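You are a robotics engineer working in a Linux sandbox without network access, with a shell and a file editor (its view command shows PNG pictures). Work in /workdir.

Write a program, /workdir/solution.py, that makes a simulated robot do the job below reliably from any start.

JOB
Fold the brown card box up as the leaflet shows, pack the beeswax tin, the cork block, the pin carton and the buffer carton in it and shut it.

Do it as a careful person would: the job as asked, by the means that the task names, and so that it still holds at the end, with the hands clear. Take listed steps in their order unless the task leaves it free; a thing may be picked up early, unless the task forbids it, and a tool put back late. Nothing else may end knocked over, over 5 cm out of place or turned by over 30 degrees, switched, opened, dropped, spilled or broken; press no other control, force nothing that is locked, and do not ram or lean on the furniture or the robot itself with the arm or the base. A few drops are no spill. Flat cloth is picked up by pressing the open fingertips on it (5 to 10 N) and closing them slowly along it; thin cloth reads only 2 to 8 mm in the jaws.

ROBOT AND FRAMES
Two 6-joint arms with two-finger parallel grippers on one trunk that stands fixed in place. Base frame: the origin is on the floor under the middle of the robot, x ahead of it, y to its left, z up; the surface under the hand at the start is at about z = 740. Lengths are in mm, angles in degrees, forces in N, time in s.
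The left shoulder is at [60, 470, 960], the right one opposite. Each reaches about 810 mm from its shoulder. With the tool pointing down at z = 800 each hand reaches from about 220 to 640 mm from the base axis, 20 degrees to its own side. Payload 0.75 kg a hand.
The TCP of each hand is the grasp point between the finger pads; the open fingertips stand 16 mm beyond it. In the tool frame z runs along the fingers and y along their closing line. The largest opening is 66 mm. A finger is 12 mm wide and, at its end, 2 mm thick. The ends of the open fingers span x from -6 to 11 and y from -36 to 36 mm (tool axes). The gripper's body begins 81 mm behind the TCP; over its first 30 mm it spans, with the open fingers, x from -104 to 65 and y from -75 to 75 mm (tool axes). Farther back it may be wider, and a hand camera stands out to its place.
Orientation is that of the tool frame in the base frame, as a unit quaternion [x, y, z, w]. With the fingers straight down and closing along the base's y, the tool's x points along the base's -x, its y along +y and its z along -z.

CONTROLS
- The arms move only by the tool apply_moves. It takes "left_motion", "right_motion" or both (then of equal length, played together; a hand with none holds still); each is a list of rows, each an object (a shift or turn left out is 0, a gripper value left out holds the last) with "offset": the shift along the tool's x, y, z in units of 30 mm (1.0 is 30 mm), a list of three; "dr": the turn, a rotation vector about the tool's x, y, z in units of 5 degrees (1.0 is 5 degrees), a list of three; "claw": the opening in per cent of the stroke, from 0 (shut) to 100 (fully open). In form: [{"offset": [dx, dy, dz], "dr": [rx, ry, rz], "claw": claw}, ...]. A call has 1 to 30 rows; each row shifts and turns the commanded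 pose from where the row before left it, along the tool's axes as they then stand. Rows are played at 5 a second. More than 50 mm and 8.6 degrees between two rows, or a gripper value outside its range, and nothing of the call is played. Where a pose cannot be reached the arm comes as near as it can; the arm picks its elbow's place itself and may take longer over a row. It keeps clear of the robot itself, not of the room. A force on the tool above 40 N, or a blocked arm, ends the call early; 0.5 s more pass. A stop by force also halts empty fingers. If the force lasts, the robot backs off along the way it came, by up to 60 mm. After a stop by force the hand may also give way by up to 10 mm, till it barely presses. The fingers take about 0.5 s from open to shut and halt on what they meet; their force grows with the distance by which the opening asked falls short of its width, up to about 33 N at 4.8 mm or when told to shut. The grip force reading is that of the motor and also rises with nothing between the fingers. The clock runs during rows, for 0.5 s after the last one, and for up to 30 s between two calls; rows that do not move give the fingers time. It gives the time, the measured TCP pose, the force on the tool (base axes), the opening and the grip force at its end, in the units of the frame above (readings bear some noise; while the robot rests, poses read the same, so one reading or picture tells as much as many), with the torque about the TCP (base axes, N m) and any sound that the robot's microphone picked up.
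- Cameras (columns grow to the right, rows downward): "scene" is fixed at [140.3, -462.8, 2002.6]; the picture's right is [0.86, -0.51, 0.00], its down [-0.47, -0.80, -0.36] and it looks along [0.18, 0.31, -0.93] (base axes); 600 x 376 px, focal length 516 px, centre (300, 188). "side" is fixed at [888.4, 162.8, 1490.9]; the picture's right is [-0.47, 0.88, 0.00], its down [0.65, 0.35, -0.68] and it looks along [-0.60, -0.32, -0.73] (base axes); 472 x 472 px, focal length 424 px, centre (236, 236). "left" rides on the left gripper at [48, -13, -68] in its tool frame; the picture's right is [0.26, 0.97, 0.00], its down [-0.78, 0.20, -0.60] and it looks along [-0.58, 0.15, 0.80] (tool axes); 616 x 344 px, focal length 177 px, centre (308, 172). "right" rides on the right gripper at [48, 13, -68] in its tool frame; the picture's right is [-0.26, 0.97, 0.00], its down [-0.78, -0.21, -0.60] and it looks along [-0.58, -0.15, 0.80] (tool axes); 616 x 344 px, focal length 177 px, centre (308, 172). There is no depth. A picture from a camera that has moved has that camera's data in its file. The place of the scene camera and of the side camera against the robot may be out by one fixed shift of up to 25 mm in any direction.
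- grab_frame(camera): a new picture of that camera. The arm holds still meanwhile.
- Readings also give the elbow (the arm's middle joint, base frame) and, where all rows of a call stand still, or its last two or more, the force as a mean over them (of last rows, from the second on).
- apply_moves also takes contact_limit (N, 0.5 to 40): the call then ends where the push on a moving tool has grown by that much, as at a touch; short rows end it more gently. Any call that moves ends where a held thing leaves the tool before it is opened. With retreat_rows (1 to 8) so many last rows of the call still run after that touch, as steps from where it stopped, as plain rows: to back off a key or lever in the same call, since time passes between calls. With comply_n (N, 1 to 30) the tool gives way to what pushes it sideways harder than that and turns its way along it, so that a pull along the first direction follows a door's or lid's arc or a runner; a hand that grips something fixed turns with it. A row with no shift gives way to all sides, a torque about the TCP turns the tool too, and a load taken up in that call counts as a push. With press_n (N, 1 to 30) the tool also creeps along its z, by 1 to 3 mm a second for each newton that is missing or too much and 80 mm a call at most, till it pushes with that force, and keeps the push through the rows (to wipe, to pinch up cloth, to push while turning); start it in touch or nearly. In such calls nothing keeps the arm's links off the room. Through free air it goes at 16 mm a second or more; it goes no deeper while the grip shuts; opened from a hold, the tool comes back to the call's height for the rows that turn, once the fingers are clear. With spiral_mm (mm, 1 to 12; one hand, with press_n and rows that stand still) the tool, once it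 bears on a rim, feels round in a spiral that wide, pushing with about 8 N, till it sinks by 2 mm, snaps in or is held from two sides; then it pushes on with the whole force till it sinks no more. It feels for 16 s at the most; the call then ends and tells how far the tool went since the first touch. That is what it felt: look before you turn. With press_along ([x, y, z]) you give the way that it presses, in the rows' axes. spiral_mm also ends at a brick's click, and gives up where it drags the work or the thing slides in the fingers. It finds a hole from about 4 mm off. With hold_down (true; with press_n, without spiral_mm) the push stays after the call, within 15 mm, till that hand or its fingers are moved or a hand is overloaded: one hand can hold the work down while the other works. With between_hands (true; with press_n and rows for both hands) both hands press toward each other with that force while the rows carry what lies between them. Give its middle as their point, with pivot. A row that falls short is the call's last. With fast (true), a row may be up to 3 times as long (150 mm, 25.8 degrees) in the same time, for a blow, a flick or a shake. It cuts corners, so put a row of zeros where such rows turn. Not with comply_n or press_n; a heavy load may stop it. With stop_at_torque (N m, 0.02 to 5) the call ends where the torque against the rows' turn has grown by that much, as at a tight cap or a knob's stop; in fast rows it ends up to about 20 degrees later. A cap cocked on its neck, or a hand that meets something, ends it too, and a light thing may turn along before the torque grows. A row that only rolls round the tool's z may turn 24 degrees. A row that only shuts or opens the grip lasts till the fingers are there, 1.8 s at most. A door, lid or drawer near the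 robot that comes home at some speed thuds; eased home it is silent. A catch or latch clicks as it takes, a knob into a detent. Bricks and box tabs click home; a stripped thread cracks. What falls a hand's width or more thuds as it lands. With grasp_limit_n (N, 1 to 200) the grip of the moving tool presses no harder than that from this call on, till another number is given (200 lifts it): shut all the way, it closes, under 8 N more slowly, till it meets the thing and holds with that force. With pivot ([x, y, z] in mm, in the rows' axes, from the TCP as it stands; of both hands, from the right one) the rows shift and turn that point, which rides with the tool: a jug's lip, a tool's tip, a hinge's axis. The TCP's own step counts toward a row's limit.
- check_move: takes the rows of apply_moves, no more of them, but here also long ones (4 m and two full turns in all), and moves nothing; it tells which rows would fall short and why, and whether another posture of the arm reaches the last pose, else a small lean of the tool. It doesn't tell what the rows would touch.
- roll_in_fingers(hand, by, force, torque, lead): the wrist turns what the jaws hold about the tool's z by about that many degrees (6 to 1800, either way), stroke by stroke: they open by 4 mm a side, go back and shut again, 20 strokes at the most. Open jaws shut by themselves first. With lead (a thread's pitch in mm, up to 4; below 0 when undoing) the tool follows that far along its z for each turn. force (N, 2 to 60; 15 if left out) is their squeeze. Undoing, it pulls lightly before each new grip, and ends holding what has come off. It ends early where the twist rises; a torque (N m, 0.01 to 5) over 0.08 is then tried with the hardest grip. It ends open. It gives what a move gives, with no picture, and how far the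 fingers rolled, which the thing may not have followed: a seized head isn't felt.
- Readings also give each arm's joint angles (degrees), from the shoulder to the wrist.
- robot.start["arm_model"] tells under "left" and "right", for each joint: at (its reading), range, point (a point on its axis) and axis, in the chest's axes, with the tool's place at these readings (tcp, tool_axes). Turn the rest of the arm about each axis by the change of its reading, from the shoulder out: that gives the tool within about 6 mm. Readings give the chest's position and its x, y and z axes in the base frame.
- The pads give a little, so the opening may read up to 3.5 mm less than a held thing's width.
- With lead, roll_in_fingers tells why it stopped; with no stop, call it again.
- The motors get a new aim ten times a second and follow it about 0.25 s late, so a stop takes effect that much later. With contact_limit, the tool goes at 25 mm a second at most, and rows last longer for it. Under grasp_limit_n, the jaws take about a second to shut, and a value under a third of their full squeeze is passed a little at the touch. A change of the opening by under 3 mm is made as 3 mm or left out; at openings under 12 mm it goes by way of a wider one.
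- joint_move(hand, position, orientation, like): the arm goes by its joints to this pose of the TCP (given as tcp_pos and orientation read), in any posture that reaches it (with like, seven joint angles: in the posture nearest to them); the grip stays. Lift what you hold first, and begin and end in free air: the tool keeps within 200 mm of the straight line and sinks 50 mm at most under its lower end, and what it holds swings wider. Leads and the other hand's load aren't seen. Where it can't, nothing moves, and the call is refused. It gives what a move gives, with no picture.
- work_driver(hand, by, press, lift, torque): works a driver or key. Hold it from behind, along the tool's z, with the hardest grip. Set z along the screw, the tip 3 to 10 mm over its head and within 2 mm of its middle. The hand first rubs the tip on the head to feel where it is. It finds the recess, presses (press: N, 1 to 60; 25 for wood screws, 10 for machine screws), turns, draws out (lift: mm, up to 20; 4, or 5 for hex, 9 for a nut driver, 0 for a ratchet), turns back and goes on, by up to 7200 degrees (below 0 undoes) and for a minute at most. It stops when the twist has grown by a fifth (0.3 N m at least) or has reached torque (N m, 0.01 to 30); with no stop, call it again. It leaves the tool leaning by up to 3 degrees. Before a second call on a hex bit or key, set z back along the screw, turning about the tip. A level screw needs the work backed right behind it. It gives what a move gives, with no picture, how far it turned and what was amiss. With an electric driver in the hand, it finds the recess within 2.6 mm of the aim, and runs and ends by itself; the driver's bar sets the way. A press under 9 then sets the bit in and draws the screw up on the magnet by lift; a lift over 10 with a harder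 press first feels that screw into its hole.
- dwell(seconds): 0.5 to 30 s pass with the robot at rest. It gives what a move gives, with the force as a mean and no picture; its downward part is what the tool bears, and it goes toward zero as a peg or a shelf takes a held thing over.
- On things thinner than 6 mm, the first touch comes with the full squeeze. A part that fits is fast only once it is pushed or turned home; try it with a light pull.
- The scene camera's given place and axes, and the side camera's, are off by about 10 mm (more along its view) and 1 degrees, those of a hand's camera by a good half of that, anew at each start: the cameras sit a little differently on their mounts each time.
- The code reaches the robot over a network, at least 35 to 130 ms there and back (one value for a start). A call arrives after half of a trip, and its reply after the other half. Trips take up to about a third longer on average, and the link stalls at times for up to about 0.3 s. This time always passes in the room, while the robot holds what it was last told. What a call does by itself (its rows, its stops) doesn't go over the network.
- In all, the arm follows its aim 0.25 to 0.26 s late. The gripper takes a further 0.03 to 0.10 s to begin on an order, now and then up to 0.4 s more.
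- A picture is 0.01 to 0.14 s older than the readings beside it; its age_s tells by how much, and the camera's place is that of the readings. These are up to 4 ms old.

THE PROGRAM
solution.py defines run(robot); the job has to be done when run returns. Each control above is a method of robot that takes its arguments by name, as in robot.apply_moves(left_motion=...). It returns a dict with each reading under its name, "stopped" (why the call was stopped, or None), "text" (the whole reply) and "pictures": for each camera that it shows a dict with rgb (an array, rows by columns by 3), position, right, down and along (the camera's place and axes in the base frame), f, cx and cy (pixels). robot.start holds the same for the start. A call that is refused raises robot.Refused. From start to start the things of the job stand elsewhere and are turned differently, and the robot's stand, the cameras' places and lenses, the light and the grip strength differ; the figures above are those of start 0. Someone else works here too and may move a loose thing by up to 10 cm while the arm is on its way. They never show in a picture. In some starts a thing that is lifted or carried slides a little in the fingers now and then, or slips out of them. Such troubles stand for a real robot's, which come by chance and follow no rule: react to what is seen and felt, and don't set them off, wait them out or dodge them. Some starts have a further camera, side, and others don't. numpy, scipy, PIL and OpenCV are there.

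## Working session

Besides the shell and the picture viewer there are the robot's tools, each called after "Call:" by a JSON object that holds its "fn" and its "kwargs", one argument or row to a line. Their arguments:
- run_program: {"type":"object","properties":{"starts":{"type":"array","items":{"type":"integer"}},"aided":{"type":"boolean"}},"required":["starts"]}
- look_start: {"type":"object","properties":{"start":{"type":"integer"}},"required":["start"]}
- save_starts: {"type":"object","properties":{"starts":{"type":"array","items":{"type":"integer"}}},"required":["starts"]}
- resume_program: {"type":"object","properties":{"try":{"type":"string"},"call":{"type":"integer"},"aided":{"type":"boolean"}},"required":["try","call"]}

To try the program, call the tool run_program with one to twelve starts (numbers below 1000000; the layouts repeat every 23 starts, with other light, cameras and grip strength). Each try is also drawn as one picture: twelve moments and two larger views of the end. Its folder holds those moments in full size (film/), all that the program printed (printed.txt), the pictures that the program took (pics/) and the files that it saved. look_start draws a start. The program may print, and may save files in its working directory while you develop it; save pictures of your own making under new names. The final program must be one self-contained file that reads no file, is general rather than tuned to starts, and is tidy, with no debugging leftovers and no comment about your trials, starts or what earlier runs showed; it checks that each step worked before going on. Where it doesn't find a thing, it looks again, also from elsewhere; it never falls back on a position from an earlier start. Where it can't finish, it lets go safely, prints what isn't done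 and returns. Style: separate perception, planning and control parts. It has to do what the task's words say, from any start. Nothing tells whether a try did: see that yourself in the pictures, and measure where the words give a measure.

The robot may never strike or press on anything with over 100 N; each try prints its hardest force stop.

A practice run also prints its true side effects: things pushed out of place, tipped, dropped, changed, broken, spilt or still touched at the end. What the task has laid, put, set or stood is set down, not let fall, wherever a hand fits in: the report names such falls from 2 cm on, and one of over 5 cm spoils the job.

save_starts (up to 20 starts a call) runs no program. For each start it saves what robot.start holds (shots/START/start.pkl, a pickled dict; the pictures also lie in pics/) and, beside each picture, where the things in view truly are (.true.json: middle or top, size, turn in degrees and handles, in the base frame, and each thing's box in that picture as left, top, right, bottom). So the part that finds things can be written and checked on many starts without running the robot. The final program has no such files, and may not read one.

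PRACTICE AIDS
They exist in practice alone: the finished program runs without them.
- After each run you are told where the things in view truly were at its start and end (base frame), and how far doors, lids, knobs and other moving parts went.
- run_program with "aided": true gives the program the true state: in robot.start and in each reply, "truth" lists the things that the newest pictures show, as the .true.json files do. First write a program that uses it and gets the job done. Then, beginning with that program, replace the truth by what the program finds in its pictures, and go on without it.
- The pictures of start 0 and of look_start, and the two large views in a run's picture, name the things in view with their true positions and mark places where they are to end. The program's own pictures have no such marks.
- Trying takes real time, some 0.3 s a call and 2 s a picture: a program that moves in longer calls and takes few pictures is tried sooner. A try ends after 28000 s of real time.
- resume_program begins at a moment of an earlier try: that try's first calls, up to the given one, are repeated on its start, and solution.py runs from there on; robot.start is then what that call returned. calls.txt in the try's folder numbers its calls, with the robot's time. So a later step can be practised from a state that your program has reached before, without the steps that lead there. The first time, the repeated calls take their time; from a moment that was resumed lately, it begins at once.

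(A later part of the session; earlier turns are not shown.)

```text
truly, at the end (base frame, mm): brown card box middle [369.0, -42.0, 741.0], turned -84.0 degrees; beeswax tin middle [363.0, 25.0, 752.0], turned 154.0 degrees; brown card box inside top [371.0, -42.0, 743.0], turned -84.0 degrees; cork block middle [355.0, -38.0, 752.0], turned -86.0 degrees; pin carton middle [407.0, -45.0, 752.0], turned -84.0 degrees; buffer carton middle [364.0, -103.0, 752.0], turned -84.0 degrees; brown card box right lid wing middle [384.0, -140.0, 767.0], turned to 98.9 degrees (shut 90.0, open 0.0); brown card box right side middle [380.0, -148.0, 763.0], turned to 89.4 degrees (shut 90.0, open 0.0); brown card box left lid wing middle [363.0, 58.0, 767.0], turned to 97.8 degrees (shut 90.0, open 0.0); brown card box left side middle [358.0, 64.0, 763.0], turned to 90.7 degrees (shut 90.0, open 0.0); brown card box left back ear middle [419.0, 46.0, 763.0], turned to 89.4 degrees (shut 90.0, open 0.0); brown card box right back ear middle [436.0, -118.0, 763.0], turned to 89.3 degrees (shut 90.0, open 0.0); brown card box right front ear middle [319.0, -127.0, 763.0], turned to 89.5 degrees (shut 90.0, open 0.0); brown card box left front ear middle [303.0, 31.0, 763.0], turned to 89.6 degrees (shut 90.0, open 0.0); brown card box lid middle [376.0, -41.0, 783.0], turned to 94.5 degrees (shut 90.0, open 0.0); brown card box wall top middle [311.0, -48.0, 785.0], turned to 86.0 degrees (shut 90.0, open 0.0)
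truly, parts that move: brown card box left front ear turns from 90 (shut) to 0 (open) degrees: -0 at the start, -45.8 to 146.1 on the way, 89.6 at the end; brown card box left side turns from 90 (shut) to 0 (open) degrees: 0 at the start, 0 to 150.7 on the way, 90.7 at the end; brown card box front wall turns from 90 (shut) to 0 (open) degrees: -0 at the start, -0 to 90.7 on the way, 89.3 at the end; brown card box wall top turns from 90 (shut) to 0 (open) degrees: -0 at the start, -0 to 98 on the way, 86 at the end; brown card box inner wall turns from 90 (shut) to 0 (open) degrees: -0 at the start, -0 to 110.7 on the way, 93 at the end; brown card box right front ear turns from 90 (shut) to 0 (open) degrees: -0 at the start, -52.7 to 146 on the way, 89.5 at the end; brown card box right side turns from 90 (shut) to 0 (open) degrees: 0 at the start, 0 to 152.6 on the way, 89.4 at the end; brown card box left back ear turns from 90 (shut) to 0 (open) degrees: 0 at the start, -45.8 to 146.9 on the way, 89.4 at the end
Done: find the blank
Done: calibrate
Done: fold the left side up
Done: fold the right side up
Done: fold the left front ear in
Done: fold the right front ear in
Done: fold the front wall up
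Done: bend the wall top
Done: roll the inner wall in
Done: fold the left back ear in
Done: fold the right back ear in
Done: fold the back wall up
Done: fold the left wing in
Done: fold the right wing in
Done: fold the flap
Interrupted: stopped in row 13 (left hand): the held thing left the tool; the commanded pose is now the measured one
Interrupted: stopped in row 8 (left hand): the force on the tool changed by as much as was asked; the commanded pose now lies on the row's line, as far along as the tool got
Done: pack the beeswax tin
Done: pack the cork block
Done: pack the pin carton
Done: pack the buffer carton
Done: shut the lid
The box is folded, packed and shut.

start 715372: the program ran to its end; ended at 1168 s after 433 calls; force stops 0; side effects: none; picture: runs/113_start715372/film.png
truly, at the start (base frame, mm): brown card box middle [317.0, -69.0, 741.0], turned -106.0 degrees; beeswax tin middle [427.0, 209.0, 758.0], turned 106.0 degrees; brown card box inside top [319.0, -70.0, 743.0], turned -106.0 degrees; cork block middle [507.0, 232.0, 758.0], turned 114.0 degrees; pin carton middle [391.0, -324.0, 758.0], turned 23.0 degrees; buffer carton middle [430.0, -397.0, 758.0], turned 34.0 degrees; brown card box left side middle [352.0, 54.0, 741.0], turned to 0.0 degrees (shut 90.0, open 0.0); brown card box left front ear middle [269.0, 77.0, 741.0], turned to -0.0 degrees (shut 90.0, open 0.0); brown card box left back ear middle [431.0, 32.0, 741.0], turned to 0.0 degrees (shut 90.0, open 0.0); brown card box right back ear middle [362.0, -215.0, 741.0], turned to 0.0 degrees (shut 90.0, open 0.0); brown card box right side middle [282.0, -193.0, 741.0], turned to 0.0 degrees (shut 90.0, open 0.0); brown card box right lid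 wing middle [443.0, -227.0, 741.0], turned to 0.0 degrees (shut 90.0, open 0.0); brown card box front wall middle [237.0, -47.0, 741.0], turned to -0.0 degrees (shut 90.0, open 0.0); brown card box back wall middle [397.0, -92.0, 741.0], turned to -0.0 degrees (shut 90.0, open 0.0); brown card box wall top middle [213.0, -40.0, 741.0], turned to -0.0 degrees (shut 90.0, open 0.0); spare goods board middle [413.0, -366.0, 744.0], turned 28.0 degrees
truly, at the end (base frame, mm): brown card box middle [342.0, -43.0, 741.0], turned -90.0 degrees; beeswax tin middle [346.0, 23.0, 752.0], turned 49.0 degrees; brown card box inside top [343.0, -43.0, 743.0], turned -90.0 degrees; cork block middle [329.0, -39.0, 752.0], turned 89.0 degrees; pin carton middle [379.0, -50.0, 752.0], turned 90.0 degrees; buffer carton middle [330.0, -107.0, 752.0], turned 90.0 degrees; brown card box right lid wing middle [347.0, -143.0, 766.0], turned to 98.3 degrees (shut 90.0, open 0.0); brown card box right side middle [342.0, -150.0, 763.0], turned to 89.7 degrees (shut 90.0, open 0.0); brown card box left lid wing middle [346.0, 57.0, 766.0], turned to 96.7 degrees (shut 90.0, open 0.0); brown card box left side middle [341.0, 64.0, 763.0], turned to 89.7 degrees (shut 90.0, open 0.0); brown card box right back ear middle [401.0, -125.0, 763.0], turned to 89.3 degrees (shut 90.0, open 0.0); brown card box left back ear middle [400.0, 39.0, 763.0], turned to 89.3 degrees (shut 90.0, open 0.0); brown card box left front ear middle [283.0, 36.0, 763.0], turned to 89.5 degrees (shut 90.0, open 0.0); brown card box lid middle [349.0, -43.0, 782.0], turned to 95.5 degrees (shut 90.0, open 0.0); brown card box wall top middle [283.0, -43.0, 785.0], turned to 84.7 degrees (shut 90.0, open 0.0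); brown card box back wall middle [404.0, -43.0, 763.0], turned to 87.3 degrees (shut 90.0, open 0.0)
truly, parts that move: brown card box left side turns from 90 (shut) to 0 (open) degrees: 0 at the start, 0 to 148.9 on the way, 89.7 at the end; brown card box left front ear turns from 90 (shut) to 0 (open) degrees: -0 at the start, -38.8 to 146.2 on the way, 89.5 at the end; brown card box left back ear turns from 90 (shut) to 0 (open) degrees: 0 at the start, -38.8 to 147.9 on the way, 89.3 at the end; brown card box right back ear turns from 90 (shut) to 0 (open) degrees: 0 at the start, -34.2 to 145.4 on the way, 89.3 at the end; brown card box right side turns from 90 (shut) to 0 (open) degrees: 0 at the start, 0 to 147.9 on the way, 89.7 at the end; brown card box right lid wing turns from 90 (shut) to 0 (open) degrees: 0 at the start, 0 to 165.4 on the way, 98.3 at the end; brown card box front wall turns from 90 (shut) to 0 (open) degrees: -0 at the start, -0 to 90.8 on the way, 89.3 at the end; brown card box back wall turns from 90 (shut) to 0 (open) degrees: -0 at the start, -0.2 to 91.6 on the way, 87.3 at the end
Done: find the blank
Done: calibrate
Done: fold the left side up
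Done: fold the right side up
Done: fold the left front ear in
Done: fold the right front ear in
Done: fold the front wall up
Done: bend the wall top
Done: roll the inner wall in
Done: fold the left back ear in
Done: fold the right back ear in
Done: fold the back wall up
Done: fold the left wing in
Done: fold the right wing in
Done: fold the flap
Done: pack the beeswax tin
Done: pack the cork block
Done: pack the pin carton
Done: pack the buffer carton
Done: shut the lid
The box is folded, packed and shut.

start 658888: the program ran to its end; ended at 1201 s after 463 calls; force stops 0; side effects: none; picture: runs/113_start658888/film.png
truly, at the start (base frame, mm): brown card box middle [319.0, -68.0, 741.0], turned -92.0 degrees; beeswax tin middle [453.0, 238.0, 758.0], turned -112.0 degrees; brown card box inside top [321.0, -68.0, 743.0], turned -92.0 degrees; cork block middle [376.0, 269.0, 758.0], turned -104.0 degrees; pin carton middle [330.0, -309.0, 758.0], turned -7.0 degrees; buffer carton middle [327.0, -392.0, 758.0], turned 4.0 degrees; brown card box left side middle [323.0, 60.0, 741.0], turned to 0.0 degrees (shut 90.0, open 0.0); brown card box left back ear middle [406.0, 58.0, 741.0], turned to 0.0 degrees (shut 90.0, open 0.0); brown card box right back ear middle [398.0, -198.0, 741.0], turned to 0.0 degrees (shut 90.0, open 0.0); brown card box left front ear middle [238.0, 63.0, 741.0], turned to -0.0 degrees (shut 90.0, open 0.0); spare goods board middle [329.0, -357.0, 744.0], turned -2.0 degrees; brown card box right lid wing middle [480.0, -190.0, 741.0], turned to 0.0 degrees (shut 90.0, open 0.0); brown card box right side middle [315.0, -196.0, 741.0], turned to 0.0 degrees (shut 90.0, open 0.0); brown card box left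 lid wing middle [487.0, 45.0, 741.0], turned to 0.0 degrees (shut 90.0, open 0.0); finish goods board middle [409.0, 256.0, 744.0], turned -112.0 degrees; brown card box back wall middle [403.0, -70.0, 741.0], turned to -0.0 degrees (shut 90.0, open 0.0)
truly, at the end (base frame, mm): brown card box middle [370.0, -37.0, 741.0], turned -74.0 degrees; beeswax tin middle [353.0, 30.0, 752.0], turned 167.0 degrees; brown card box inside top [372.0, -36.0, 743.0], turned -74.0 degrees; cork block middle [358.0, -35.0, 752.0], turned -75.0 degrees; pin carton middle [408.0, -35.0, 752.0], turned 107.0 degrees; brown card box right lid wing middle [403.0, -130.0, 767.0], turned to 102.5 degrees (shut 90.0, open 0.0); brown card box right side middle [400.0, -139.0, 763.0], turned to 89.5 degrees (shut 90.0, open 0.0); brown card box left back ear middle [403.0, 59.0, 763.0], turned to 89.4 degrees (shut 90.0, open 0.0); brown card box left lid wing middle [347.0, 60.0, 766.0], turned to 100.2 degrees (shut 90.0, open 0.0); brown card box left side middle [340.0, 66.0, 763.0], turned to 89.5 degrees (shut 90.0, open 0.0); brown card box right back ear middle [450.0, -99.0, 763.0], turned to 89.4 degrees (shut 90.0, open 0.0); brown card box lid middle [377.0, -35.0, 782.0], turned to 95.1 degrees (shut 90.0, open 0.0); brown card box left front ear middle [292.0, 23.0, 763.0], turned to 89.5 degrees (shut 90.0, open 0.0); brown card box wall top middle [314.0, -53.0, 785.0], turned to 84.0 degrees (shut 90.0, open 0.0); brown card box back wall middle [430.0, -19.0, 763.0], turned to 87.3 degrees (shut 90.0, open 0.0); brown card box inner wall middle [318.0, -52.0, 764.0], turned to 95.0 degrees (shut 90.0, open 0.0)
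truly, parts that move: brown card box left side turns from 90 (shut) to 0 (open) degrees: 0 at the start, 0 to 148.1 on the way, 89.5 at the end; brown card box left back ear turns from 90 (shut) to 0 (open) degrees: 0 at the start, -35.4 to 146.5 on the way, 89.4 at the end; brown card box right back ear turns from 90 (shut) to 0 (open) degrees: 0 at the start, -35.2 to 146.8 on the way, 89.4 at the end; brown card box left front ear turns from 90 (shut) to 0 (open) degrees: -0 at the start, -35.5 to 145.5 on the way, 89.5 at the end; brown card box right lid wing turns from 90 (shut) to 0 (open) degrees: 0 at the start, 0 to 172 on the way, 102.5 at the end; brown card box right side turns from 90 (shut) to 0 (open) degrees: 0 at the start, 0 to 148.1 on the way, 89.5 at the end; brown card box left lid wing turns from 90 (shut) to 0 (open) degrees: 0 at the start, 0 to 168.9 on the way, 100.2 at the end; brown card box back wall turns from 90 (shut) to 0 (open) degrees: -0 at the start, -0.2 to 91.9 on the way, 87.3 at the end
Done: find the blank
Done: calibrate
Done: fold the left side up
Done: fold the right side up
Done: fold the left front ear in
Done: fold the right front ear in
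Done: fold the front wall up
Done: bend the wall top
Done: roll the inner wall in
Done: fold the left back ear in
Done: fold the right back ear in
Done: fold the back wall up
Done: fold the left wing in
Done: fold the right wing in
Done: fold the flap
Done: pack the beeswax tin
Done: pack the cork block
Done: pack the pin carton
Done: pack the buffer carton
Done: shut the lid
The box is folded, packed and shut.

start 761400: the program ran to its end; ended at 1257 s after 453 calls; force stops 0; side effects: none; picture: runs/113_start761400/film.png
truly, at the start (base frame, mm): brown card box middle [290.0, 7.0, 741.0], turned -103.0 degrees; beeswax tin middle [427.0, 248.0, 758.0], turned -124.0 degrees; brown card box inside top [292.0, 6.0, 743.0], turned -103.0 degrees; cork block middle [358.0, 295.0, 758.0], turned -116.0 degrees; pin carton middle [461.0, -275.0, 758.0], turned -110.0 degrees; buffer carton middle [381.0, -253.0, 758.0], turned -99.0 degrees; brown card box left side middle [319.0, 132.0, 741.0], turned to 0.0 degrees (shut 90.0, open 0.0); brown card box left back ear middle [400.0, 112.0, 741.0], turned to 0.0 degrees (shut 90.0, open 0.0); brown card box left front ear middle [236.0, 151.0, 741.0], turned to -0.0 degrees (shut 90.0, open 0.0); brown card box back wall middle [371.0, -12.0, 741.0], turned to -0.0 degrees (shut 90.0, open 0.0); brown card box left lid wing middle [477.0, 84.0, 741.0], turned to 0.0 degrees (shut 90.0, open 0.0); brown card box front wall middle [209.0, 26.0, 741.0], turned to -0.0 degrees (shut 90.0, open 0.0); finish goods board middle [387.0, 275.0, 744.0], turned -124.0 degrees; brown card box wall top middle [185.0, 31.0, 741.0], turned to -0.0 degrees (shut 90.0, open 0.0); brown card box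 right back ear middle [341.0, -137.0, 741.0], turned to 0.0 degrees (shut 90.0, open 0.0); brown card box lid middle [447.0, -30.0, 741.0], turned to -0.0 degrees (shut 90.0, open 0.0)
truly, at the end (base frame, mm): brown card box middle [340.0, -20.0, 741.0], turned -92.0 degrees; beeswax tin middle [345.0, 46.0, 752.0], turned 145.0 degrees; brown card box inside top [342.0, -20.0, 743.0], turned -92.0 degrees; cork block middle [325.0, -10.0, 752.0], turned -95.0 degrees; pin carton middle [376.0, -29.0, 752.0], turned -92.0 degrees; buffer carton middle [326.0, -82.0, 752.0], turned -92.0 degrees; brown card box right lid wing middle [342.0, -120.0, 766.0], turned to 98.7 degrees (shut 90.0, open 0.0); brown card box right side middle [337.0, -126.0, 763.0], turned to 89.7 degrees (shut 90.0, open 0.0); brown card box left lid wing middle [349.0, 79.0, 766.0], turned to 100.3 degrees (shut 90.0, open 0.0); brown card box left side middle [344.0, 87.0, 763.0], turned to 89.7 degrees (shut 90.0, open 0.0); brown card box right back ear middle [396.0, -104.0, 763.0], turned to 89.3 degrees (shut 90.0, open 0.0); brown card box left back ear middle [402.0, 60.0, 763.0], turned to 89.3 degrees (shut 90.0, open 0.0); brown card box right front ear middle [279.0, -97.0, 763.0], turned to 89.5 degrees (shut 90.0, open 0.0); brown card box left front ear middle [285.0, 62.0, 763.0], turned to 89.5 degrees (shut 90.0, open 0.0); brown card box lid middle [347.0, -20.0, 782.0], turned to 95.5 degrees (shut 90.0, open 0.0); spare goods board middle [415.0, -263.0, 744.0], turned -105.0 degrees
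truly, parts that move: brown card box left side turns from 90 (shut) to 0 (open) degrees: 0 at the start, 0 to 147.7 on the way, 89.7 at the end; brown card box left back ear turns from 90 (shut) to 0 (open) degrees: 0 at the start, -33.5 to 145.3 on the way, 89.3 at the end; brown card box left front ear turns from 90 (shut) to 0 (open) degrees: -0 at the start, -33.5 to 145.7 on the way, 89.5 at the end; brown card box back wall turns from 90 (shut) to 0 (open) degrees: -0 at the start, -0.2 to 92.3 on the way, 87.3 at the end; brown card box left lid wing turns from 90 (shut) to 0 (open) degrees: 0 at the start, 0 to 168.1 on the way, 100.3 at the end; brown card box front wall turns from 90 (shut) to 0 (open) degrees: -0 at the start, -0 to 91 on the way, 89.3 at the end; brown card box wall top turns from 90 (shut) to 0 (open) degrees: -0 at the start, -0 to 97.9 on the way, 85.6 at the end; brown card box right back ear turns from 90 (shut) to 0 (open) degrees: 0 at the start, -27 to 145.2 on the way, 89.3 at the end
Done: find the blank
Done: calibrate
Done: fold the left side up
Done: fold the right side up
Done: fold the left front ear in
Done: fold the right front ear in
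Done: fold the front wall up
Done: bend the wall top
Done: roll the inner wall in
Done: fold the left back ear in
Done: fold the right back ear in
Done: fold the back wall up
Done: fold the left wing in
Done: fold the right wing in
Done: fold the flap
Done: pack the beeswax tin
Done: pack the cork block
Done: pack the pin carton
Done: pack the buffer carton
Done: shut the lid
The box is folded, packed and shut.

start 761933: the program ran to its end; ended at 1251 s after 480 calls; force stops 0; side effects: none; picture: runs/113_start761933/film.png
truly, at the start (base frame, mm): brown card box middle [367.0, -39.0, 741.0], turned -112.0 degrees; beeswax tin middle [404.0, 274.0, 758.0], turned 63.0 degrees; brown card box inside top [368.0, -40.0, 743.0], turned -112.0 degrees; cork block middle [478.0, 237.0, 758.0], turned 71.0 degrees; pin carton middle [390.0, -289.0, 758.0], turned -49.0 degrees; buffer carton middle [333.0, -349.0, 758.0], turned -38.0 degrees; brown card box right lid wing middle [475.0, -209.0, 741.0], turned to 0.0 degrees (shut 90.0, open 0.0); spare goods board middle [357.0, -324.0, 744.0], turned -44.0 degrees; brown card box left front ear middle [334.0, 112.0, 741.0], turned to -0.0 degrees (shut 90.0, open 0.0); brown card box right back ear middle [396.0, -188.0, 741.0], turned to 0.0 degrees (shut 90.0, open 0.0); brown card box left side middle [414.0, 80.0, 741.0], turned to 0.0 degrees (shut 90.0, open 0.0); brown card box front wall middle [289.0, -8.0, 741.0], turned to -0.0 degrees (shut 90.0, open 0.0); brown card box wall top middle [266.0, 1.0, 741.0], turned to -0.0 degrees (shut 90.0, open 0.0); brown card box inner wall middle [243.0, 10.0, 741.0], turned to -0.0 degrees (shut 90.0, open 0.0); brown card box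 left back ear middle [490.0, 50.0, 741.0], turned to 0.0 degrees (shut 90.0, open 0.0); brown card box right side middle [319.0, -158.0, 741.0], turned to 0.0 degrees (shut 90.0, open 0.0)
truly, at the end (base frame, mm): brown card box middle [345.0, -44.0, 741.0], turned -86.0 degrees; beeswax tin middle [341.0, 22.0, 752.0], turned -24.0 degrees; brown card box inside top [347.0, -44.0, 743.0], turned -86.0 degrees; cork block middle [331.0, -37.0, 752.0], turned 91.0 degrees; pin carton middle [383.0, -49.0, 752.0], turned 94.0 degrees; buffer carton middle [337.0, -108.0, 752.0], turned 94.0 degrees; brown card box right lid wing middle [357.0, -144.0, 768.0], turned to 96.6 degrees (shut 90.0, open 0.0); brown card box right side middle [352.0, -151.0, 763.0], turned to 89.3 degrees (shut 90.0, open 0.0); brown card box left lid wing middle [343.0, 55.0, 768.0], turned to 99.3 degrees (shut 90.0, open 0.0); brown card box left side middle [338.0, 62.0, 763.0], turned to 89.3 degrees (shut 90.0, open 0.0); brown card box left back ear middle [398.0, 42.0, 763.0], turned to 89.3 degrees (shut 90.0, open 0.0); brown card box right back ear middle [409.0, -123.0, 763.0], turned to 89.4 degrees (shut 90.0, open 0.0); brown card box right front ear middle [292.0, -128.0, 763.0], turned to 89.5 degrees (shut 90.0, open 0.0); brown card box left front ear middle [282.0, 31.0, 763.0], turned to 89.5 degrees (shut 90.0, open 0.0); brown card box lid middle [352.0, -44.0, 783.0], turned to 93.9 degrees (shut 90.0, open 0.0); brown card box wall top middle [287.0, -48.0, 785.0], turned to 81.1 degrees (shut 90.0, open 0.0)
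truly, parts that move: brown card box right lid wing turns from 90 (shut) to 0 (open) degrees: 0 at the start, 0 to 162.2 on the way, 96.6 at the end; brown card box left front ear turns from 90 (shut) to 0 (open) degrees: -0 at the start, -57.6 to 145.4 on the way, 89.5 at the end; brown card box right back ear turns from 90 (shut) to 0 (open) degrees: 0 at the start, -40 to 147 on the way, 89.4 at the end; brown card box left side turns from 90 (shut) to 0 (open) degrees: 0 at the start, 0 to 154.1 on the way, 89.3 at the end; brown card box front wall turns from 90 (shut) to 0 (open) degrees: -0 at the start, -0 to 90.7 on the way, 89.4 at the end; brown card box wall top turns from 90 (shut) to 0 (open) degrees: -0 at the start, -0 to 98.6 on the way, 81.1 at the end; brown card box inner wall turns from 90 (shut) to 0 (open) degrees: -0 at the start, -0 to 114 on the way, 97.8 at the end; brown card box left back ear turns from 90 (shut) to 0 (open) degrees: 0 at the start, -57.5 to 145.9 on the way, 89.3 at the end
Done: find the blank
Done: calibrate
Done: fold the left side up
Done: fold the right side up
Done: fold the left front ear in
Done: fold the right front ear in
Done: fold the front wall up
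Done: bend the wall top
Done: roll the inner wall in
Done: fold the left back ear in
Done: fold the right back ear in
Done: fold the back wall up
Done: fold the left wing in
Done: fold the right wing in
Done: fold the flap
Done: pack the beeswax tin
Done: pack the cork block
Done: pack the pin carton
Done: pack the buffer carton
Done: shut the lid
The box is folded, packed and shut.

start 18280: the program ran to its end; ended at 484 s after 170 calls; force stops 0; side effects: none; picture: runs/113_start18280/film.png
truly, at the start (base frame, mm): brown card box middle [319.0, -54.0, 741.0], turned -85.0 degrees; beeswax tin middle [325.0, 183.0, 758.0], turned 134.0 degrees; brown card box inside top [321.0, -54.0, 743.0], turned -85.0 degrees; cork block middle [385.0, 240.0, 758.0], turned 142.0 degrees; pin carton middle [312.0, -390.0, 758.0], turned 54.0 degrees; buffer carton middle [384.0, -433.0, 758.0], turned 65.0 degrees; brown card box left side middle [308.0, 74.0, 741.0], turned to 0.0 degrees (shut 90.0, open 0.0); brown card box left front ear middle [223.0, 67.0, 741.0], turned to -0.0 degrees (shut 90.0, open 0.0); brown card box front wall middle [236.0, -61.0, 741.0], turned to -0.0 degrees (shut 90.0, open 0.0); brown card box right back ear middle [412.0, -174.0, 741.0], turned to 0.0 degrees (shut 90.0, open 0.0); brown card box wall top middle [211.0, -63.0, 741.0], turned to -0.0 degrees (shut 90.0, open 0.0); brown card box right side middle [330.0, -182.0, 741.0], turned to 0.0 degrees (shut 90.0, open 0.0); brown card box left back ear middle [391.0, 80.0, 741.0], turned to 0.0 degrees (shut 90.0, open 0.0); brown card box inner wall middle [187.0, -65.0, 741.0], turned to -0.0 degrees (shut 90.0, open 0.0); spare goods board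 middle [354.0, -415.0, 744.0], turned 59.0 degrees; brown card box back wall middle [402.0, -47.0, 741.0], turned to -0.0 degrees (shut 90.0, open 0.0)
truly, at the end (base frame, mm): brown card box middle [350.0, -38.0, 750.0], turned -85.0 degrees; beeswax tin middle [325.0, 183.0, 758.0], turned 134.0 degrees; brown card box inside top [352.0, -37.0, 752.0], turned -85.0 degrees; cork block middle [385.0, 240.0, 758.0], turned 142.0 degrees; pin carton middle [312.0, -390.0, 758.0], turned 54.0 degrees; buffer carton middle [384.0, -433.0, 758.0], turned 65.0 degrees; brown card box left back ear middle [418.0, 82.0, 783.0], turned to -12.5 degrees (shut 90.0, open 0.0); brown card box right back ear middle [438.0, -146.0, 783.0], turned to -23.4 degrees (shut 90.0, open 0.0); brown card box left side middle [337.0, 69.0, 772.0], turned to 87.4 degrees (shut 90.0, open 0.0); brown card box right side middle [357.0, -144.0, 772.0], turned to 90.6 degrees (shut 90.0, open 0.0); brown card box right front ear middle [296.0, -122.0, 763.0], turned to 87.5 degrees (shut 90.0, open 0.0); brown card box left front ear middle [281.0, 37.0, 764.0], turned to 87.3 degrees (shut 90.0, open 0.0); finish goods board middle [360.0, 216.0, 744.0], turned 134.0 degrees; brown card box left lid wing middle [501.0, 95.0, 749.0], turned to 0.0 degrees (shut 90.0, open 0.0); brown card box back wall middle [432.0, -30.0, 756.0], turned to -15.1 degrees (shut 90.0, open 0.0); brown card box inner wall middle [238.0, -48.0, 790.0], turned to 1.3 degrees (shut 90.0, open 0.0)
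truly, parts that move: brown card box left side turns from 90 (shut) to 0 (open) degrees: 0 at the start, 0 to 145.9 on the way, 87.4 at the end; brown card box left front ear turns from 90 (shut) to 0 (open) degrees: -0 at the start, -27.7 to 146.7 on the way, 87.3 at the end; brown card box front wall turns from 90 (shut) to 0 (open) degrees: -0 at the start, -0 to 89.2 on the way, 50.2 at the end; brown card box right back ear turns from 90 (shut) to 0 (open) degrees: 0 at the start, -47.2 to 0.1 on the way, -23.4 at the end; brown card box wall top turns from 90 (shut) to 0 (open) degrees: -0 at the start, -0 to 2.8 on the way, 1.3 at the end; brown card box right side turns from 90 (shut) to 0 (open) degrees: 0 at the start, 0 to 151.1 on the way, 90.6 at the end; brown card box left back ear turns from 90 (shut) to 0 (open) degrees: 0 at the start, -27.7 to 0.1 on the way, -12.5 at the end; brown card box inner wall turns from 90 (shut) to 0 (open) degrees: -0 at the start, -0 to 1.4 on the way, 1.3 at the end
Done: find the blank
Done: calibrate
Done: fold the left side up
Done: fold the right side up
Done: fold the left front ear in
Done: fold the right front ear in
Done: fold the front wall up
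Interrupted: the box is not where it was
Interrupted: the box is not where it was
Interrupted: the box is not where it was
Stopped: could not bend the wall top.
Not done: bend the wall top; roll the inner wall in; fold the left back ear in; fold the right back ear in; fold the back wall up; fold the left wing in; fold the right wing in; fold the flap; pack the beeswax tin; pack the cork block; pack the pin carton; pack the buffer carton; shut the lid

start 640891: the program ran to its end; ended at 1194 s after 443 calls; force stops 0; side effects: none; picture: runs/113_start640891/film.png
truly, at the start (base frame, mm): brown card box middle [401.0, 5.0, 741.0], turned -92.0 degrees; beeswax tin middle [466.0, 332.0, 758.0], turned 50.0 degrees; brown card box inside top [403.0, 5.0, 743.0], turned -92.0 degrees; cork block middle [530.0, 278.0, 758.0], turned 58.0 degrees; pin carton middle [435.0, -262.0, 758.0], turned 54.0 degrees; buffer carton middle [507.0, -305.0, 758.0], turned 65.0 degrees; brown card box left side middle [406.0, 133.0, 741.0], turned to 0.0 degrees (shut 90.0, open 0.0); brown card box left front ear middle [321.0, 136.0, 741.0], turned to -0.0 degrees (shut 90.0, open 0.0); brown card box left back ear middle [488.0, 130.0, 741.0], turned to 0.0 degrees (shut 90.0, open 0.0); brown card box front wall middle [318.0, 8.0, 741.0], turned to -0.0 degrees (shut 90.0, open 0.0); finish goods board middle [503.0, 301.0, 744.0], turned 50.0 degrees; brown card box wall top middle [293.0, 9.0, 741.0], turned to -0.0 degrees (shut 90.0, open 0.0); brown card box left lid wing middle [569.0, 117.0, 741.0], turned to 0.0 degrees (shut 90.0, open 0.0); brown card box back wall middle [484.0, 2.0, 741.0], turned to -0.0 degrees (shut 90.0,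 open 0.0); brown card box inner wall middle [269.0, 10.0, 741.0], turned to -0.0 degrees (shut 90.0, open 0.0); brown card box right front ear middle [311.0, -120.0, 741.0], turned to -0.0 degrees (shut 90.0, open 0.0)
truly, at the end (base frame, mm): brown card box middle [360.0, -22.0, 741.0], turned -88.0 degrees; beeswax tin middle [362.0, 43.0, 752.0], turned -49.0 degrees; brown card box inside top [362.0, -22.0, 743.0], turned -88.0 degrees; cork block middle [344.0, -14.0, 752.0], turned -91.0 degrees; pin carton middle [395.0, -29.0, 752.0], turned 91.0 degrees; buffer carton middle [350.0, -83.0, 752.0], turned 90.0 degrees; brown card box right lid wing middle [368.0, -122.0, 766.0], turned to 96.4 degrees (shut 90.0, open 0.0); brown card box right side middle [363.0, -129.0, 763.0], turned to 89.7 degrees (shut 90.0, open 0.0); brown card box left lid wing middle [362.0, 78.0, 766.0], turned to 96.4 degrees (shut 90.0, open 0.0); brown card box left side middle [357.0, 84.0, 763.0], turned to 89.7 degrees (shut 90.0, open 0.0); brown card box right back ear middle [421.0, -103.0, 763.0], turned to 89.3 degrees (shut 90.0, open 0.0); brown card box left back ear middle [416.0, 62.0, 763.0], turned to 89.3 degrees (shut 90.0, open 0.0); brown card box right front ear middle [304.0, -103.0, 763.0], turned to 89.5 degrees (shut 90.0, open 0.0); brown card box left front ear middle [299.0, 56.0, 763.0], turned to 89.5 degrees (shut 90.0, open 0.0); brown card box lid middle [367.0, -22.0, 782.0], turned to 95.5 degrees (shut 90.0, open 0.0); brown card box wall top middle [301.0, -24.0, 785.0], turned to 86.2 degrees (shut 90.0, open 0.0)
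truly, parts that move: brown card box left side turns from 90 (shut) to 0 (open) degrees: 0 at the start, 0 to 148.2 on the way, 89.7 at the end; brown card box left front ear turns from 90 (shut) to 0 (open) degrees: -0 at the start, -35.5 to 146.2 on the way, 89.5 at the end; brown card box left back ear turns from 90 (shut) to 0 (open) degrees: 0 at the start, -35.5 to 142.6 on the way, 89.3 at the end; brown card box front wall turns from 90 (shut) to 0 (open) degrees: -0 at the start, -0 to 90.7 on the way, 89.3 at the end; brown card box wall top turns from 90 (shut) to 0 (open) degrees: -0 at the start, -0 to 98.4 on the way, 86.2 at the end; brown card box left lid wing turns from 90 (shut) to 0 (open) degrees: 0 at the start, 0 to 161.7 on the way, 96.4 at the end; brown card box back wall turns from 90 (shut) to 0 (open) degrees: -0 at the start, -0.2 to 92 on the way, 87.3 at the end; brown card box inner wall turns from 90 (shut) to 0 (open) degrees: -0 at the start, -0 to 110.3 on the way, 92.9 at the end
Done: find the blank
Done: calibrate
Done: fold the left side up
Done: fold the right side up
Done: fold the left front ear in
Done: fold the right front ear in
Done: fold the front wall up
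Done: bend the wall top
Done: roll the inner wall in
Done: fold the left back ear in
Done: fold the right back ear in
Done: fold the back wall up
Done: fold the left wing in
Done: fold the right wing in
Done: fold the flap
Done: pack the beeswax tin
Done: pack the cork block
Done: pack the pin carton
Done: pack the buffer carton
Done: shut the lid
The box is folded, packed and shut.

start 356474: the program ran to its end; ended at 1228 s after 459 calls; force stops 0; side effects: none; picture: runs/113_start356474/film.png
truly, at the start (base frame, mm): brown card box middle [342.0, 4.0, 741.0], turned -64.0 degrees; beeswax tin middle [394.0, 274.0, 758.0], turned 144.0 degrees; brown card box inside top [343.0, 5.0, 743.0], turned -64.0 degrees; cork block middle [443.0, 341.0, 758.0], turned 152.0 degrees; pin carton middle [351.0, -255.0, 758.0], turned -44.0 degrees; buffer carton middle [299.0, -320.0, 758.0], turned -33.0 degrees; brown card box right front ear middle [321.0, -149.0, 741.0], turned to -0.0 degrees (shut 90.0, open 0.0); brown card box right side middle [398.0, -111.0, 741.0], turned to 0.0 degrees (shut 90.0, open 0.0); spare goods board middle [321.0, -293.0, 744.0], turned -39.0 degrees; brown card box right back ear middle [472.0, -75.0, 741.0], turned to 0.0 degrees (shut 90.0, open 0.0); brown card box front wall middle [267.0, -33.0, 741.0], turned to -0.0 degrees (shut 90.0, open 0.0); brown card box wall top middle [244.0, -44.0, 741.0], turned to -0.0 degrees (shut 90.0, open 0.0); brown card box inner wall middle [222.0, -54.0, 741.0], turned to -0.0 degrees (shut 90.0, open 0.0); brown card box left back ear middle [360.0, 155.0, 741.0], turned to 0.0 degrees (shut 90.0, open 0.0); brown card box left side middle [285.0, 119.0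, 741.0], turned to 0.0 degrees (shut 90.0, open 0.0); brown card box right lid wing middle [541.0, -30.0, 741.0], turned to 0.0 degrees (shut 90.0, open 0.0)
truly, at the end (base frame, mm): brown card box middle [340.0, -14.0, 741.0], turned -88.0 degrees; beeswax tin middle [342.0, 49.0, 752.0], turned 56.0 degrees; brown card box inside top [342.0, -14.0, 743.0], turned -88.0 degrees; cork block middle [326.0, -11.0, 752.0], turned 90.0 degrees; pin carton middle [375.0, -22.0, 752.0], turned 92.0 degrees; buffer carton middle [331.0, -77.0, 752.0], turned 92.0 degrees; brown card box right lid wing middle [349.0, -113.0, 766.0], turned to 99.2 degrees (shut 90.0, open 0.0); brown card box right side middle [344.0, -121.0, 763.0], turned to 89.6 degrees (shut 90.0, open 0.0); brown card box left lid wing middle [341.0, 86.0, 766.0], turned to 98.2 degrees (shut 90.0, open 0.0); brown card box left side middle [336.0, 93.0, 763.0], turned to 89.6 degrees (shut 90.0, open 0.0); brown card box right back ear middle [402.0, -94.0, 763.0], turned to 89.3 degrees (shut 90.0, open 0.0); brown card box left back ear middle [396.0, 70.0, 763.0], turned to 89.3 degrees (shut 90.0, open 0.0); brown card box right front ear middle [285.0, -96.0, 763.0], turned to 89.5 degrees (shut 90.0, open 0.0); brown card box left front ear middle [279.0, 63.0, 763.0], turned to 89.5 degrees (shut 90.0, open 0.0); brown card box lid middle [347.0, -14.0, 782.0], turned to 95.1 degrees (shut 90.0, open 0.0); brown card box wall top middle [282.0, -16.0, 785.0], turned to 82.3 degrees (shut 90.0, open 0.0)
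truly, parts that move: brown card box right front ear turns from 90 (shut) to 0 (open) degrees: -0 at the start, -35.7 to 145.6 on the way, 89.5 at the end; brown card box right side turns from 90 (shut) to 0 (open) degrees: 0 at the start, 0 to 148.2 on the way, 89.6 at the end; brown card box right back ear turns from 90 (shut) to 0 (open) degrees: 0 at the start, -35.7 to 147.5 on the way, 89.3 at the end; brown card box front wall turns from 90 (shut) to 0 (open) degrees: -0 at the start, -0 to 90.7 on the way, 89.4 at the end; brown card box wall top turns from 90 (shut) to 0 (open) degrees: -0 at the start, -0 to 98.1 on the way, 82.3 at the end; brown card box inner wall turns from 90 (shut) to 0 (open) degrees: -0 at the start, -0 to 111 on the way, 96.7 at the end; brown card box left back ear turns from 90 (shut) to 0 (open) degrees: 0 at the start, -36.7 to 146.9 on the way, 89.3 at the end; brown card box left side turns from 90 (shut) to 0 (open) degrees: 0 at the start, 0 to 148.5 on the way, 89.6 at the end
Done: find the blank
Done: calibrate
Done: fold the left side up
Done: fold the right side up
Done: fold the left front ear in
Done: fold the right front ear in
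Done: fold the front wall up
Done: bend the wall top
Done: roll the inner wall in
Done: fold the left back ear in
Done: fold the right back ear in
Done: fold the back wall up
Done: fold the left wing in
Done: fold the right wing in
Done: fold the flap
Done: pack the beeswax tin
Interrupted: stopped in row 7 (left hand): the force on the tool changed by as much as was asked; the commanded pose now lies on the row's line, as far along as the tool got
Done: pack the cork block
Done: pack the pin carton
Done: pack the buffer carton
Done: shut the lid
The box is folded, packed and shut.

start 652532: the program ran to its end; ended at 1278 s after 518 calls; force stops 0; side effects: none; picture: runs/113_start652532/film.png
truly, at the start (base frame, mm): brown card box middle [354.0, 11.0, 741.0], turned -119.0 degrees; beeswax tin middle [325.0, 327.0, 758.0], turned 152.0 degrees; brown card box inside top [355.0, 10.0, 743.0], turned -119.0 degrees; cork block middle [364.0, 400.0, 758.0], turned 160.0 degrees; pin carton middle [386.0, -266.0, 758.0], turned -96.0 degrees; buffer carton middle [303.0, -265.0, 758.0], turned -85.0 degrees; brown card box left front ear middle [342.0, 164.0, 741.0], turned to -0.0 degrees (shut 90.0, open 0.0); brown card box right back ear middle [363.0, -141.0, 741.0], turned to 0.0 degrees (shut 90.0, open 0.0); brown card box right side middle [291.0, -101.0, 741.0], turned to 0.0 degrees (shut 90.0, open 0.0); brown card box left side middle [416.0, 123.0, 741.0], turned to 0.0 degrees (shut 90.0, open 0.0); brown card box right lid wing middle [439.0, -172.0, 741.0], turned to 0.0 degrees (shut 90.0, open 0.0); spare goods board middle [338.0, -265.0, 744.0], turned -91.0 degrees; brown card box right front ear middle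 [217.0, -59.0, 741.0], turned to -0.0 degrees (shut 90.0, open 0.0); finish goods board middle [348.0, 369.0, 744.0], turned 152.0 degrees; brown card box back wall middle [426.0, -30.0, 741.0], turned to -0.0 degrees (shut 90.0, open 0.0); brown card box front wall middle [281.0, 51.0, 741.0], turned to -0.0 degrees (shut 90.0, open 0.0)
truly, at the end (base frame, mm): brown card box middle [345.0, -25.0, 741.0], turned -87.0 degrees; beeswax tin middle [344.0, 41.0, 752.0], turned 30.0 degrees; brown card box inside top [347.0, -25.0, 743.0], turned -87.0 degrees; cork block middle [330.0, -19.0, 752.0], turned 92.0 degrees; pin carton middle [380.0, -31.0, 752.0], turned -87.0 degrees; buffer carton middle [335.0, -87.0, 752.0], turned -87.0 degrees; brown card box right lid wing middle [355.0, -125.0, 766.0], turned to 97.3 degrees (shut 90.0, open 0.0); brown card box right side middle [350.0, -131.0, 763.0], turned to 89.6 degrees (shut 90.0, open 0.0); brown card box left lid wing middle [346.0, 75.0, 766.0], turned to 99.7 degrees (shut 90.0, open 0.0); brown card box left side middle [340.0, 82.0, 763.0], turned to 89.6 degrees (shut 90.0, open 0.0); brown card box left back ear middle [400.0, 60.0, 763.0], turned to 89.3 degrees (shut 90.0, open 0.0); brown card box right back ear middle [407.0, -104.0, 763.0], turned to 89.3 degrees (shut 90.0, open 0.0); brown card box right front ear middle [291.0, -107.0, 763.0], turned to 89.5 degrees (shut 90.0, open 0.0); brown card box left front ear middle [283.0, 52.0, 763.0], turned to 89.5 degrees (shut 90.0, open 0.0); brown card box lid middle [352.0, -25.0, 782.0], turned to 95.4 degrees (shut 90.0, open 0.0); spare goods board middle [338.0, -265.0, 744.0], turned -91.0 degrees
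truly, parts that move: brown card box left front ear turns from 90 (shut) to 0 (open) degrees: -0 at the start, -38.3 to 145.1 on the way, 89.5 at the end; brown card box right back ear turns from 90 (shut) to 0 (open) degrees: 0 at the start, -32 to 145 on the way, 89.3 at the end; brown card box right side turns from 90 (shut) to 0 (open) degrees: 0 at the start, 0 to 147.4 on the way, 89.6 at the end; brown card box left side turns from 90 (shut) to 0 (open) degrees: 0 at the start, 0 to 148.8 on the way, 89.6 at the end; brown card box right lid wing turns from 90 (shut) to 0 (open) degrees: 0 at the start, 0 to 163.1 on the way, 97.3 at the end; brown card box right front ear turns from 90 (shut) to 0 (open) degrees: -0 at the start, -32 to 145.5 on the way, 89.5 at the end; brown card box back wall turns from 90 (shut) to 0 (open) degrees: -0 at the start, -0.6 to 91.9 on the way, 87.3 at the end; brown card box front wall turns from 90 (shut) to 0 (open) degrees: -0 at the start, -0 to 91.1 on the way, 89.3 at the end
Done: find the blank
Done: calibrate
Done: fold the left side up
Done: fold the right side up
Done: fold the left front ear in
Done: fold the right front ear in
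Done: fold the front wall up
Done: bend the wall top
Done: roll the inner wall in
Done: fold the left back ear in
Done: fold the right back ear in
Done: fold the back wall up
Done: fold the left wing in
Done: fold the right wing in
Done: fold the flap
Done: pack the beeswax tin
Done: pack the cork block
Done: pack the pin carton
Done: pack the buffer carton
Done: shut the lid
The box is folded, packed and shut.
```

```bash
cd /workdir && cmp solution.py sol_111.py && echo same; ls runs | grep '^113'; cat chk.py; ls runs/113_start18280; cat runs/113_start18280/printed.txt
```

```text
same
113_start18280
113_start356474
113_start460622
113_start640891
113_start652532
113_start658888
113_start715372
113_start741727
113_start761400
113_start761933
113_start955192
"""montage of the packed and the shut box of each try of a run"""
import sys,glob,cv2,numpy as np,re
ims=[]
for d in sorted(glob.glob('runs/%s_*'%sys.argv[1])):
    P=sorted(glob.glob(d+'/pics/*.png')); num=lambda p:int(p.split('/')[-1][:3]); cam=lambda p:p.split('_')[-1][:-4]
    # the last lone right-hand picture is the one after the last item was set down
    lone=[i for i,p in enumerate(P) if cam(p)=='right' and i and not (cam(P[i-1])=='left' and num(P[i-1])==num(p)-1)]
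    row=[]
    for p in (P[lone[-1]+2],P[-1]):
        im=cv2.imread(p)[0:250,170:450]; cv2.putText(im,d.split('start')[1],(3,240),0,0.5,(255,255,255),1); row.append(im)
    ims.append(np.vstack(row))
while len(ims)%6: ims.append(0*ims[0])
cv2.imwrite('v/a.png',np.vstack([np.hstack(ims[i:i+6]) for i in range(0,len(ims),6)]))
calls.txt
film
film.png
pics
printed.txt
solution.py
Done: find the blank
Done: calibrate
Done: fold the left side up
Done: fold the right side up
Done: fold the left front ear in
Done: fold the right front ear in
Done: fold the front wall up
Interrupted: the box is not where it was
Interrupted: the box is not where it was
Interrupted: the box is not where it was
Stopped: could not bend the wall top.
Not done: bend the wall top; roll the inner wall in; fold the left back ear in; fold the right back ear in; fold the back wall up; fold the left wing in; fold the right wing in; fold the flap; pack the beeswax tin; pack the cork block; pack the pin carton; pack the buffer carton; shut the lid
```

View /workdir/runs/113_start18280/film.png

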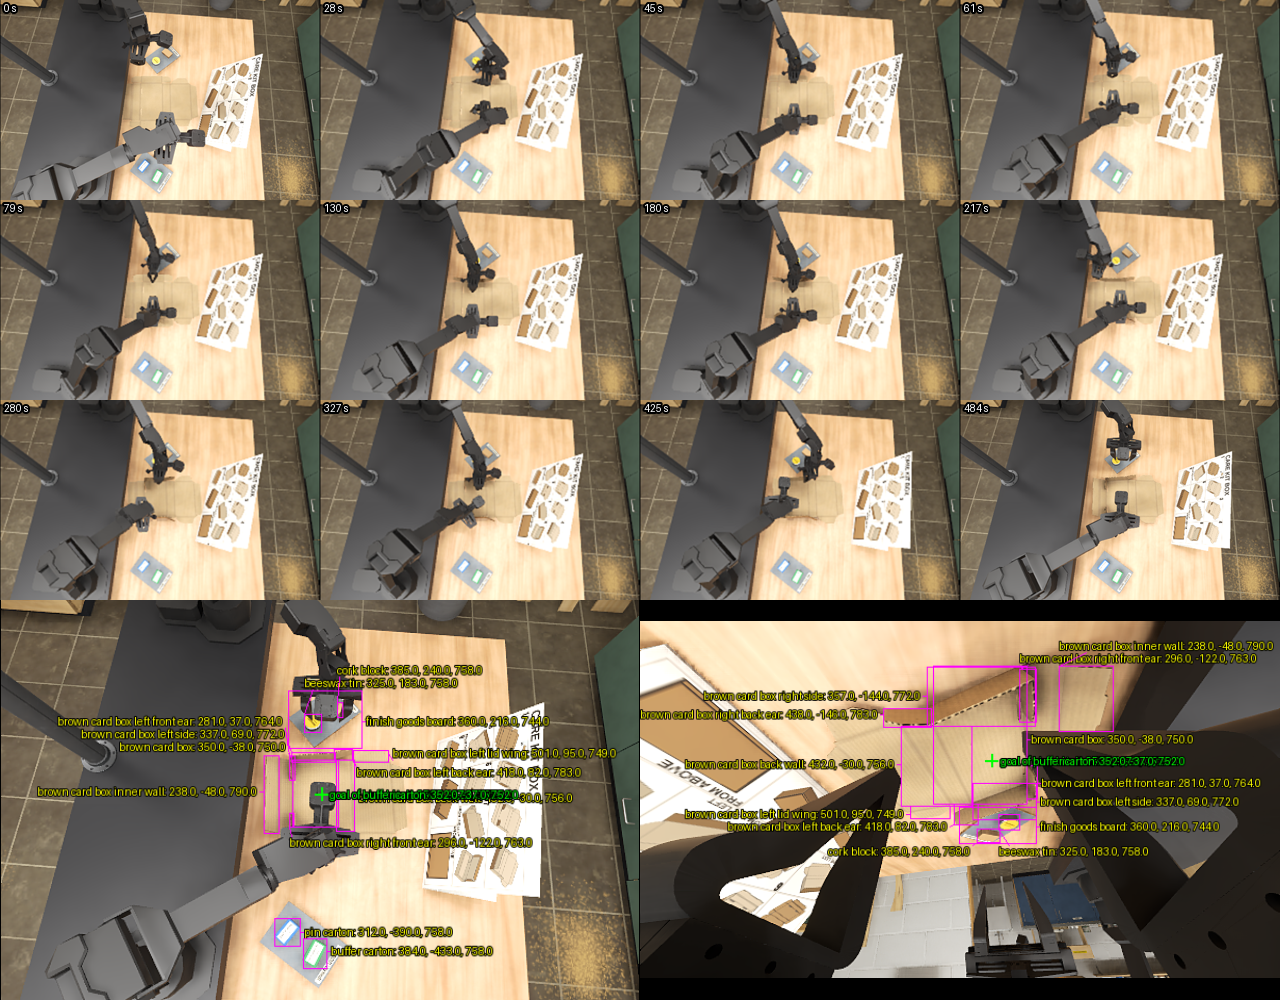

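```bash
cd /workdir && ls runs/113_start18280/pics | grep png | tail -40 | tr '\n' ' '; echo; tail -75 runs/113_start18280/calls.txt | cut -c1-200
```

```text
023_left.png 024_right.png 041_left.png 042_right.png 045_left.png 046_right.png 067_left.png 068_right.png 070_left.png 071_right.png 091_left.png 092_right.png 095_left.png 096_right.png 104_left.png 105_right.png 108_left.png 109_right.png 123_left.png 124_right.png 128_left.png 129_right.png 143_left.png 144_right.png 147_left.png 148_right.png 162_left.png 163_right.png 166_left.png 167_right.png 173_left.png 174_right.png 176_left.png 177_right.png 184_left.png 185_right.png 187_left.png 188_right.png 195_left.png 196_right.png 
96 261.4 s dwell
97 264.1 s apply_moves
98 265.9 s apply_moves
99 267.7 s apply_moves
100 271.2 s apply_moves
101 271.4 s grab_frame
102 271.5 s grab_frame
103 280.2 s apply_moves
104 282.5 s apply_moves
105 282.6 s grab_frame
106 282.8 s grab_frame
107 284.2 s apply_moves
108 285.8 s apply_moves
109 286.9 s apply_moves
110 287.9 s apply_moves
111 289.9 s apply_moves
112 296.7 s apply_moves
113 327.3 s dwell
114 330.1 s apply_moves
115 332.9 s apply_moves
116 334.8 s apply_moves
117 338.7 s apply_moves
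118 338.8 s grab_frame
119 338.9 s grab_frame
120 346.7 s apply_moves
121 346.9 s grab_frame
122 347.0 s grab_frame
123 348.3 s apply_moves
124 349.5 s apply_moves
125 351.2 s apply_moves
126 357.9 s apply_moves
127 360.5 s apply_moves
128 362.0 s apply_moves
129 392.6 s dwell
130 399.3 s apply_moves
131 401.2 s apply_moves
132 402.6 s apply_moves
133 404.7 s apply_moves
134 408.8 s apply_moves
135 408.9 s grab_frame
136 409.1 s grab_frame
137 425.3 s apply_moves
138 425.5 s grab_frame
139 425.6 s grab_frame
140 427.5 s apply_moves
141 428.5 s apply_moves
142 430.1 s apply_moves
143 431.1 s apply_moves
144 437.9 s apply_moves
145 438.0 s grab_frame
146 438.2 s grab_frame
147 445.7 s apply_moves
148 445.8 s grab_frame
149 446.0 s grab_frame
150 447.8 s apply_moves
151 448.9 s apply_moves
152 450.5 s apply_moves
153 451.6 s apply_moves
154 458.2 s apply_moves
155 458.4 s grab_frame
156 458.5 s grab_frame
157 466.1 s apply_moves
158 466.2 s grab_frame
159 466.3 s grab_frame
160 468.2 s apply_moves
161 469.2 s apply_moves
162 470.9 s apply_moves
163 471.9 s apply_moves
164 478.6 s apply_moves
165 478.7 s grab_frame
166 478.9 s grab_frame
167 480.6 s apply_moves
168 481.6 s apply_moves
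169 483.1 s apply_moves
170 484.1 s apply_moves
```

```bash
cd /workdir && sed -i "s#    P=sorted#    if 'Not done' in open(d+'/printed.txt').read(): continue\n    P=sorted#" chk.py && python3 chk.py 113 && echo ok
```

```text
ok
```

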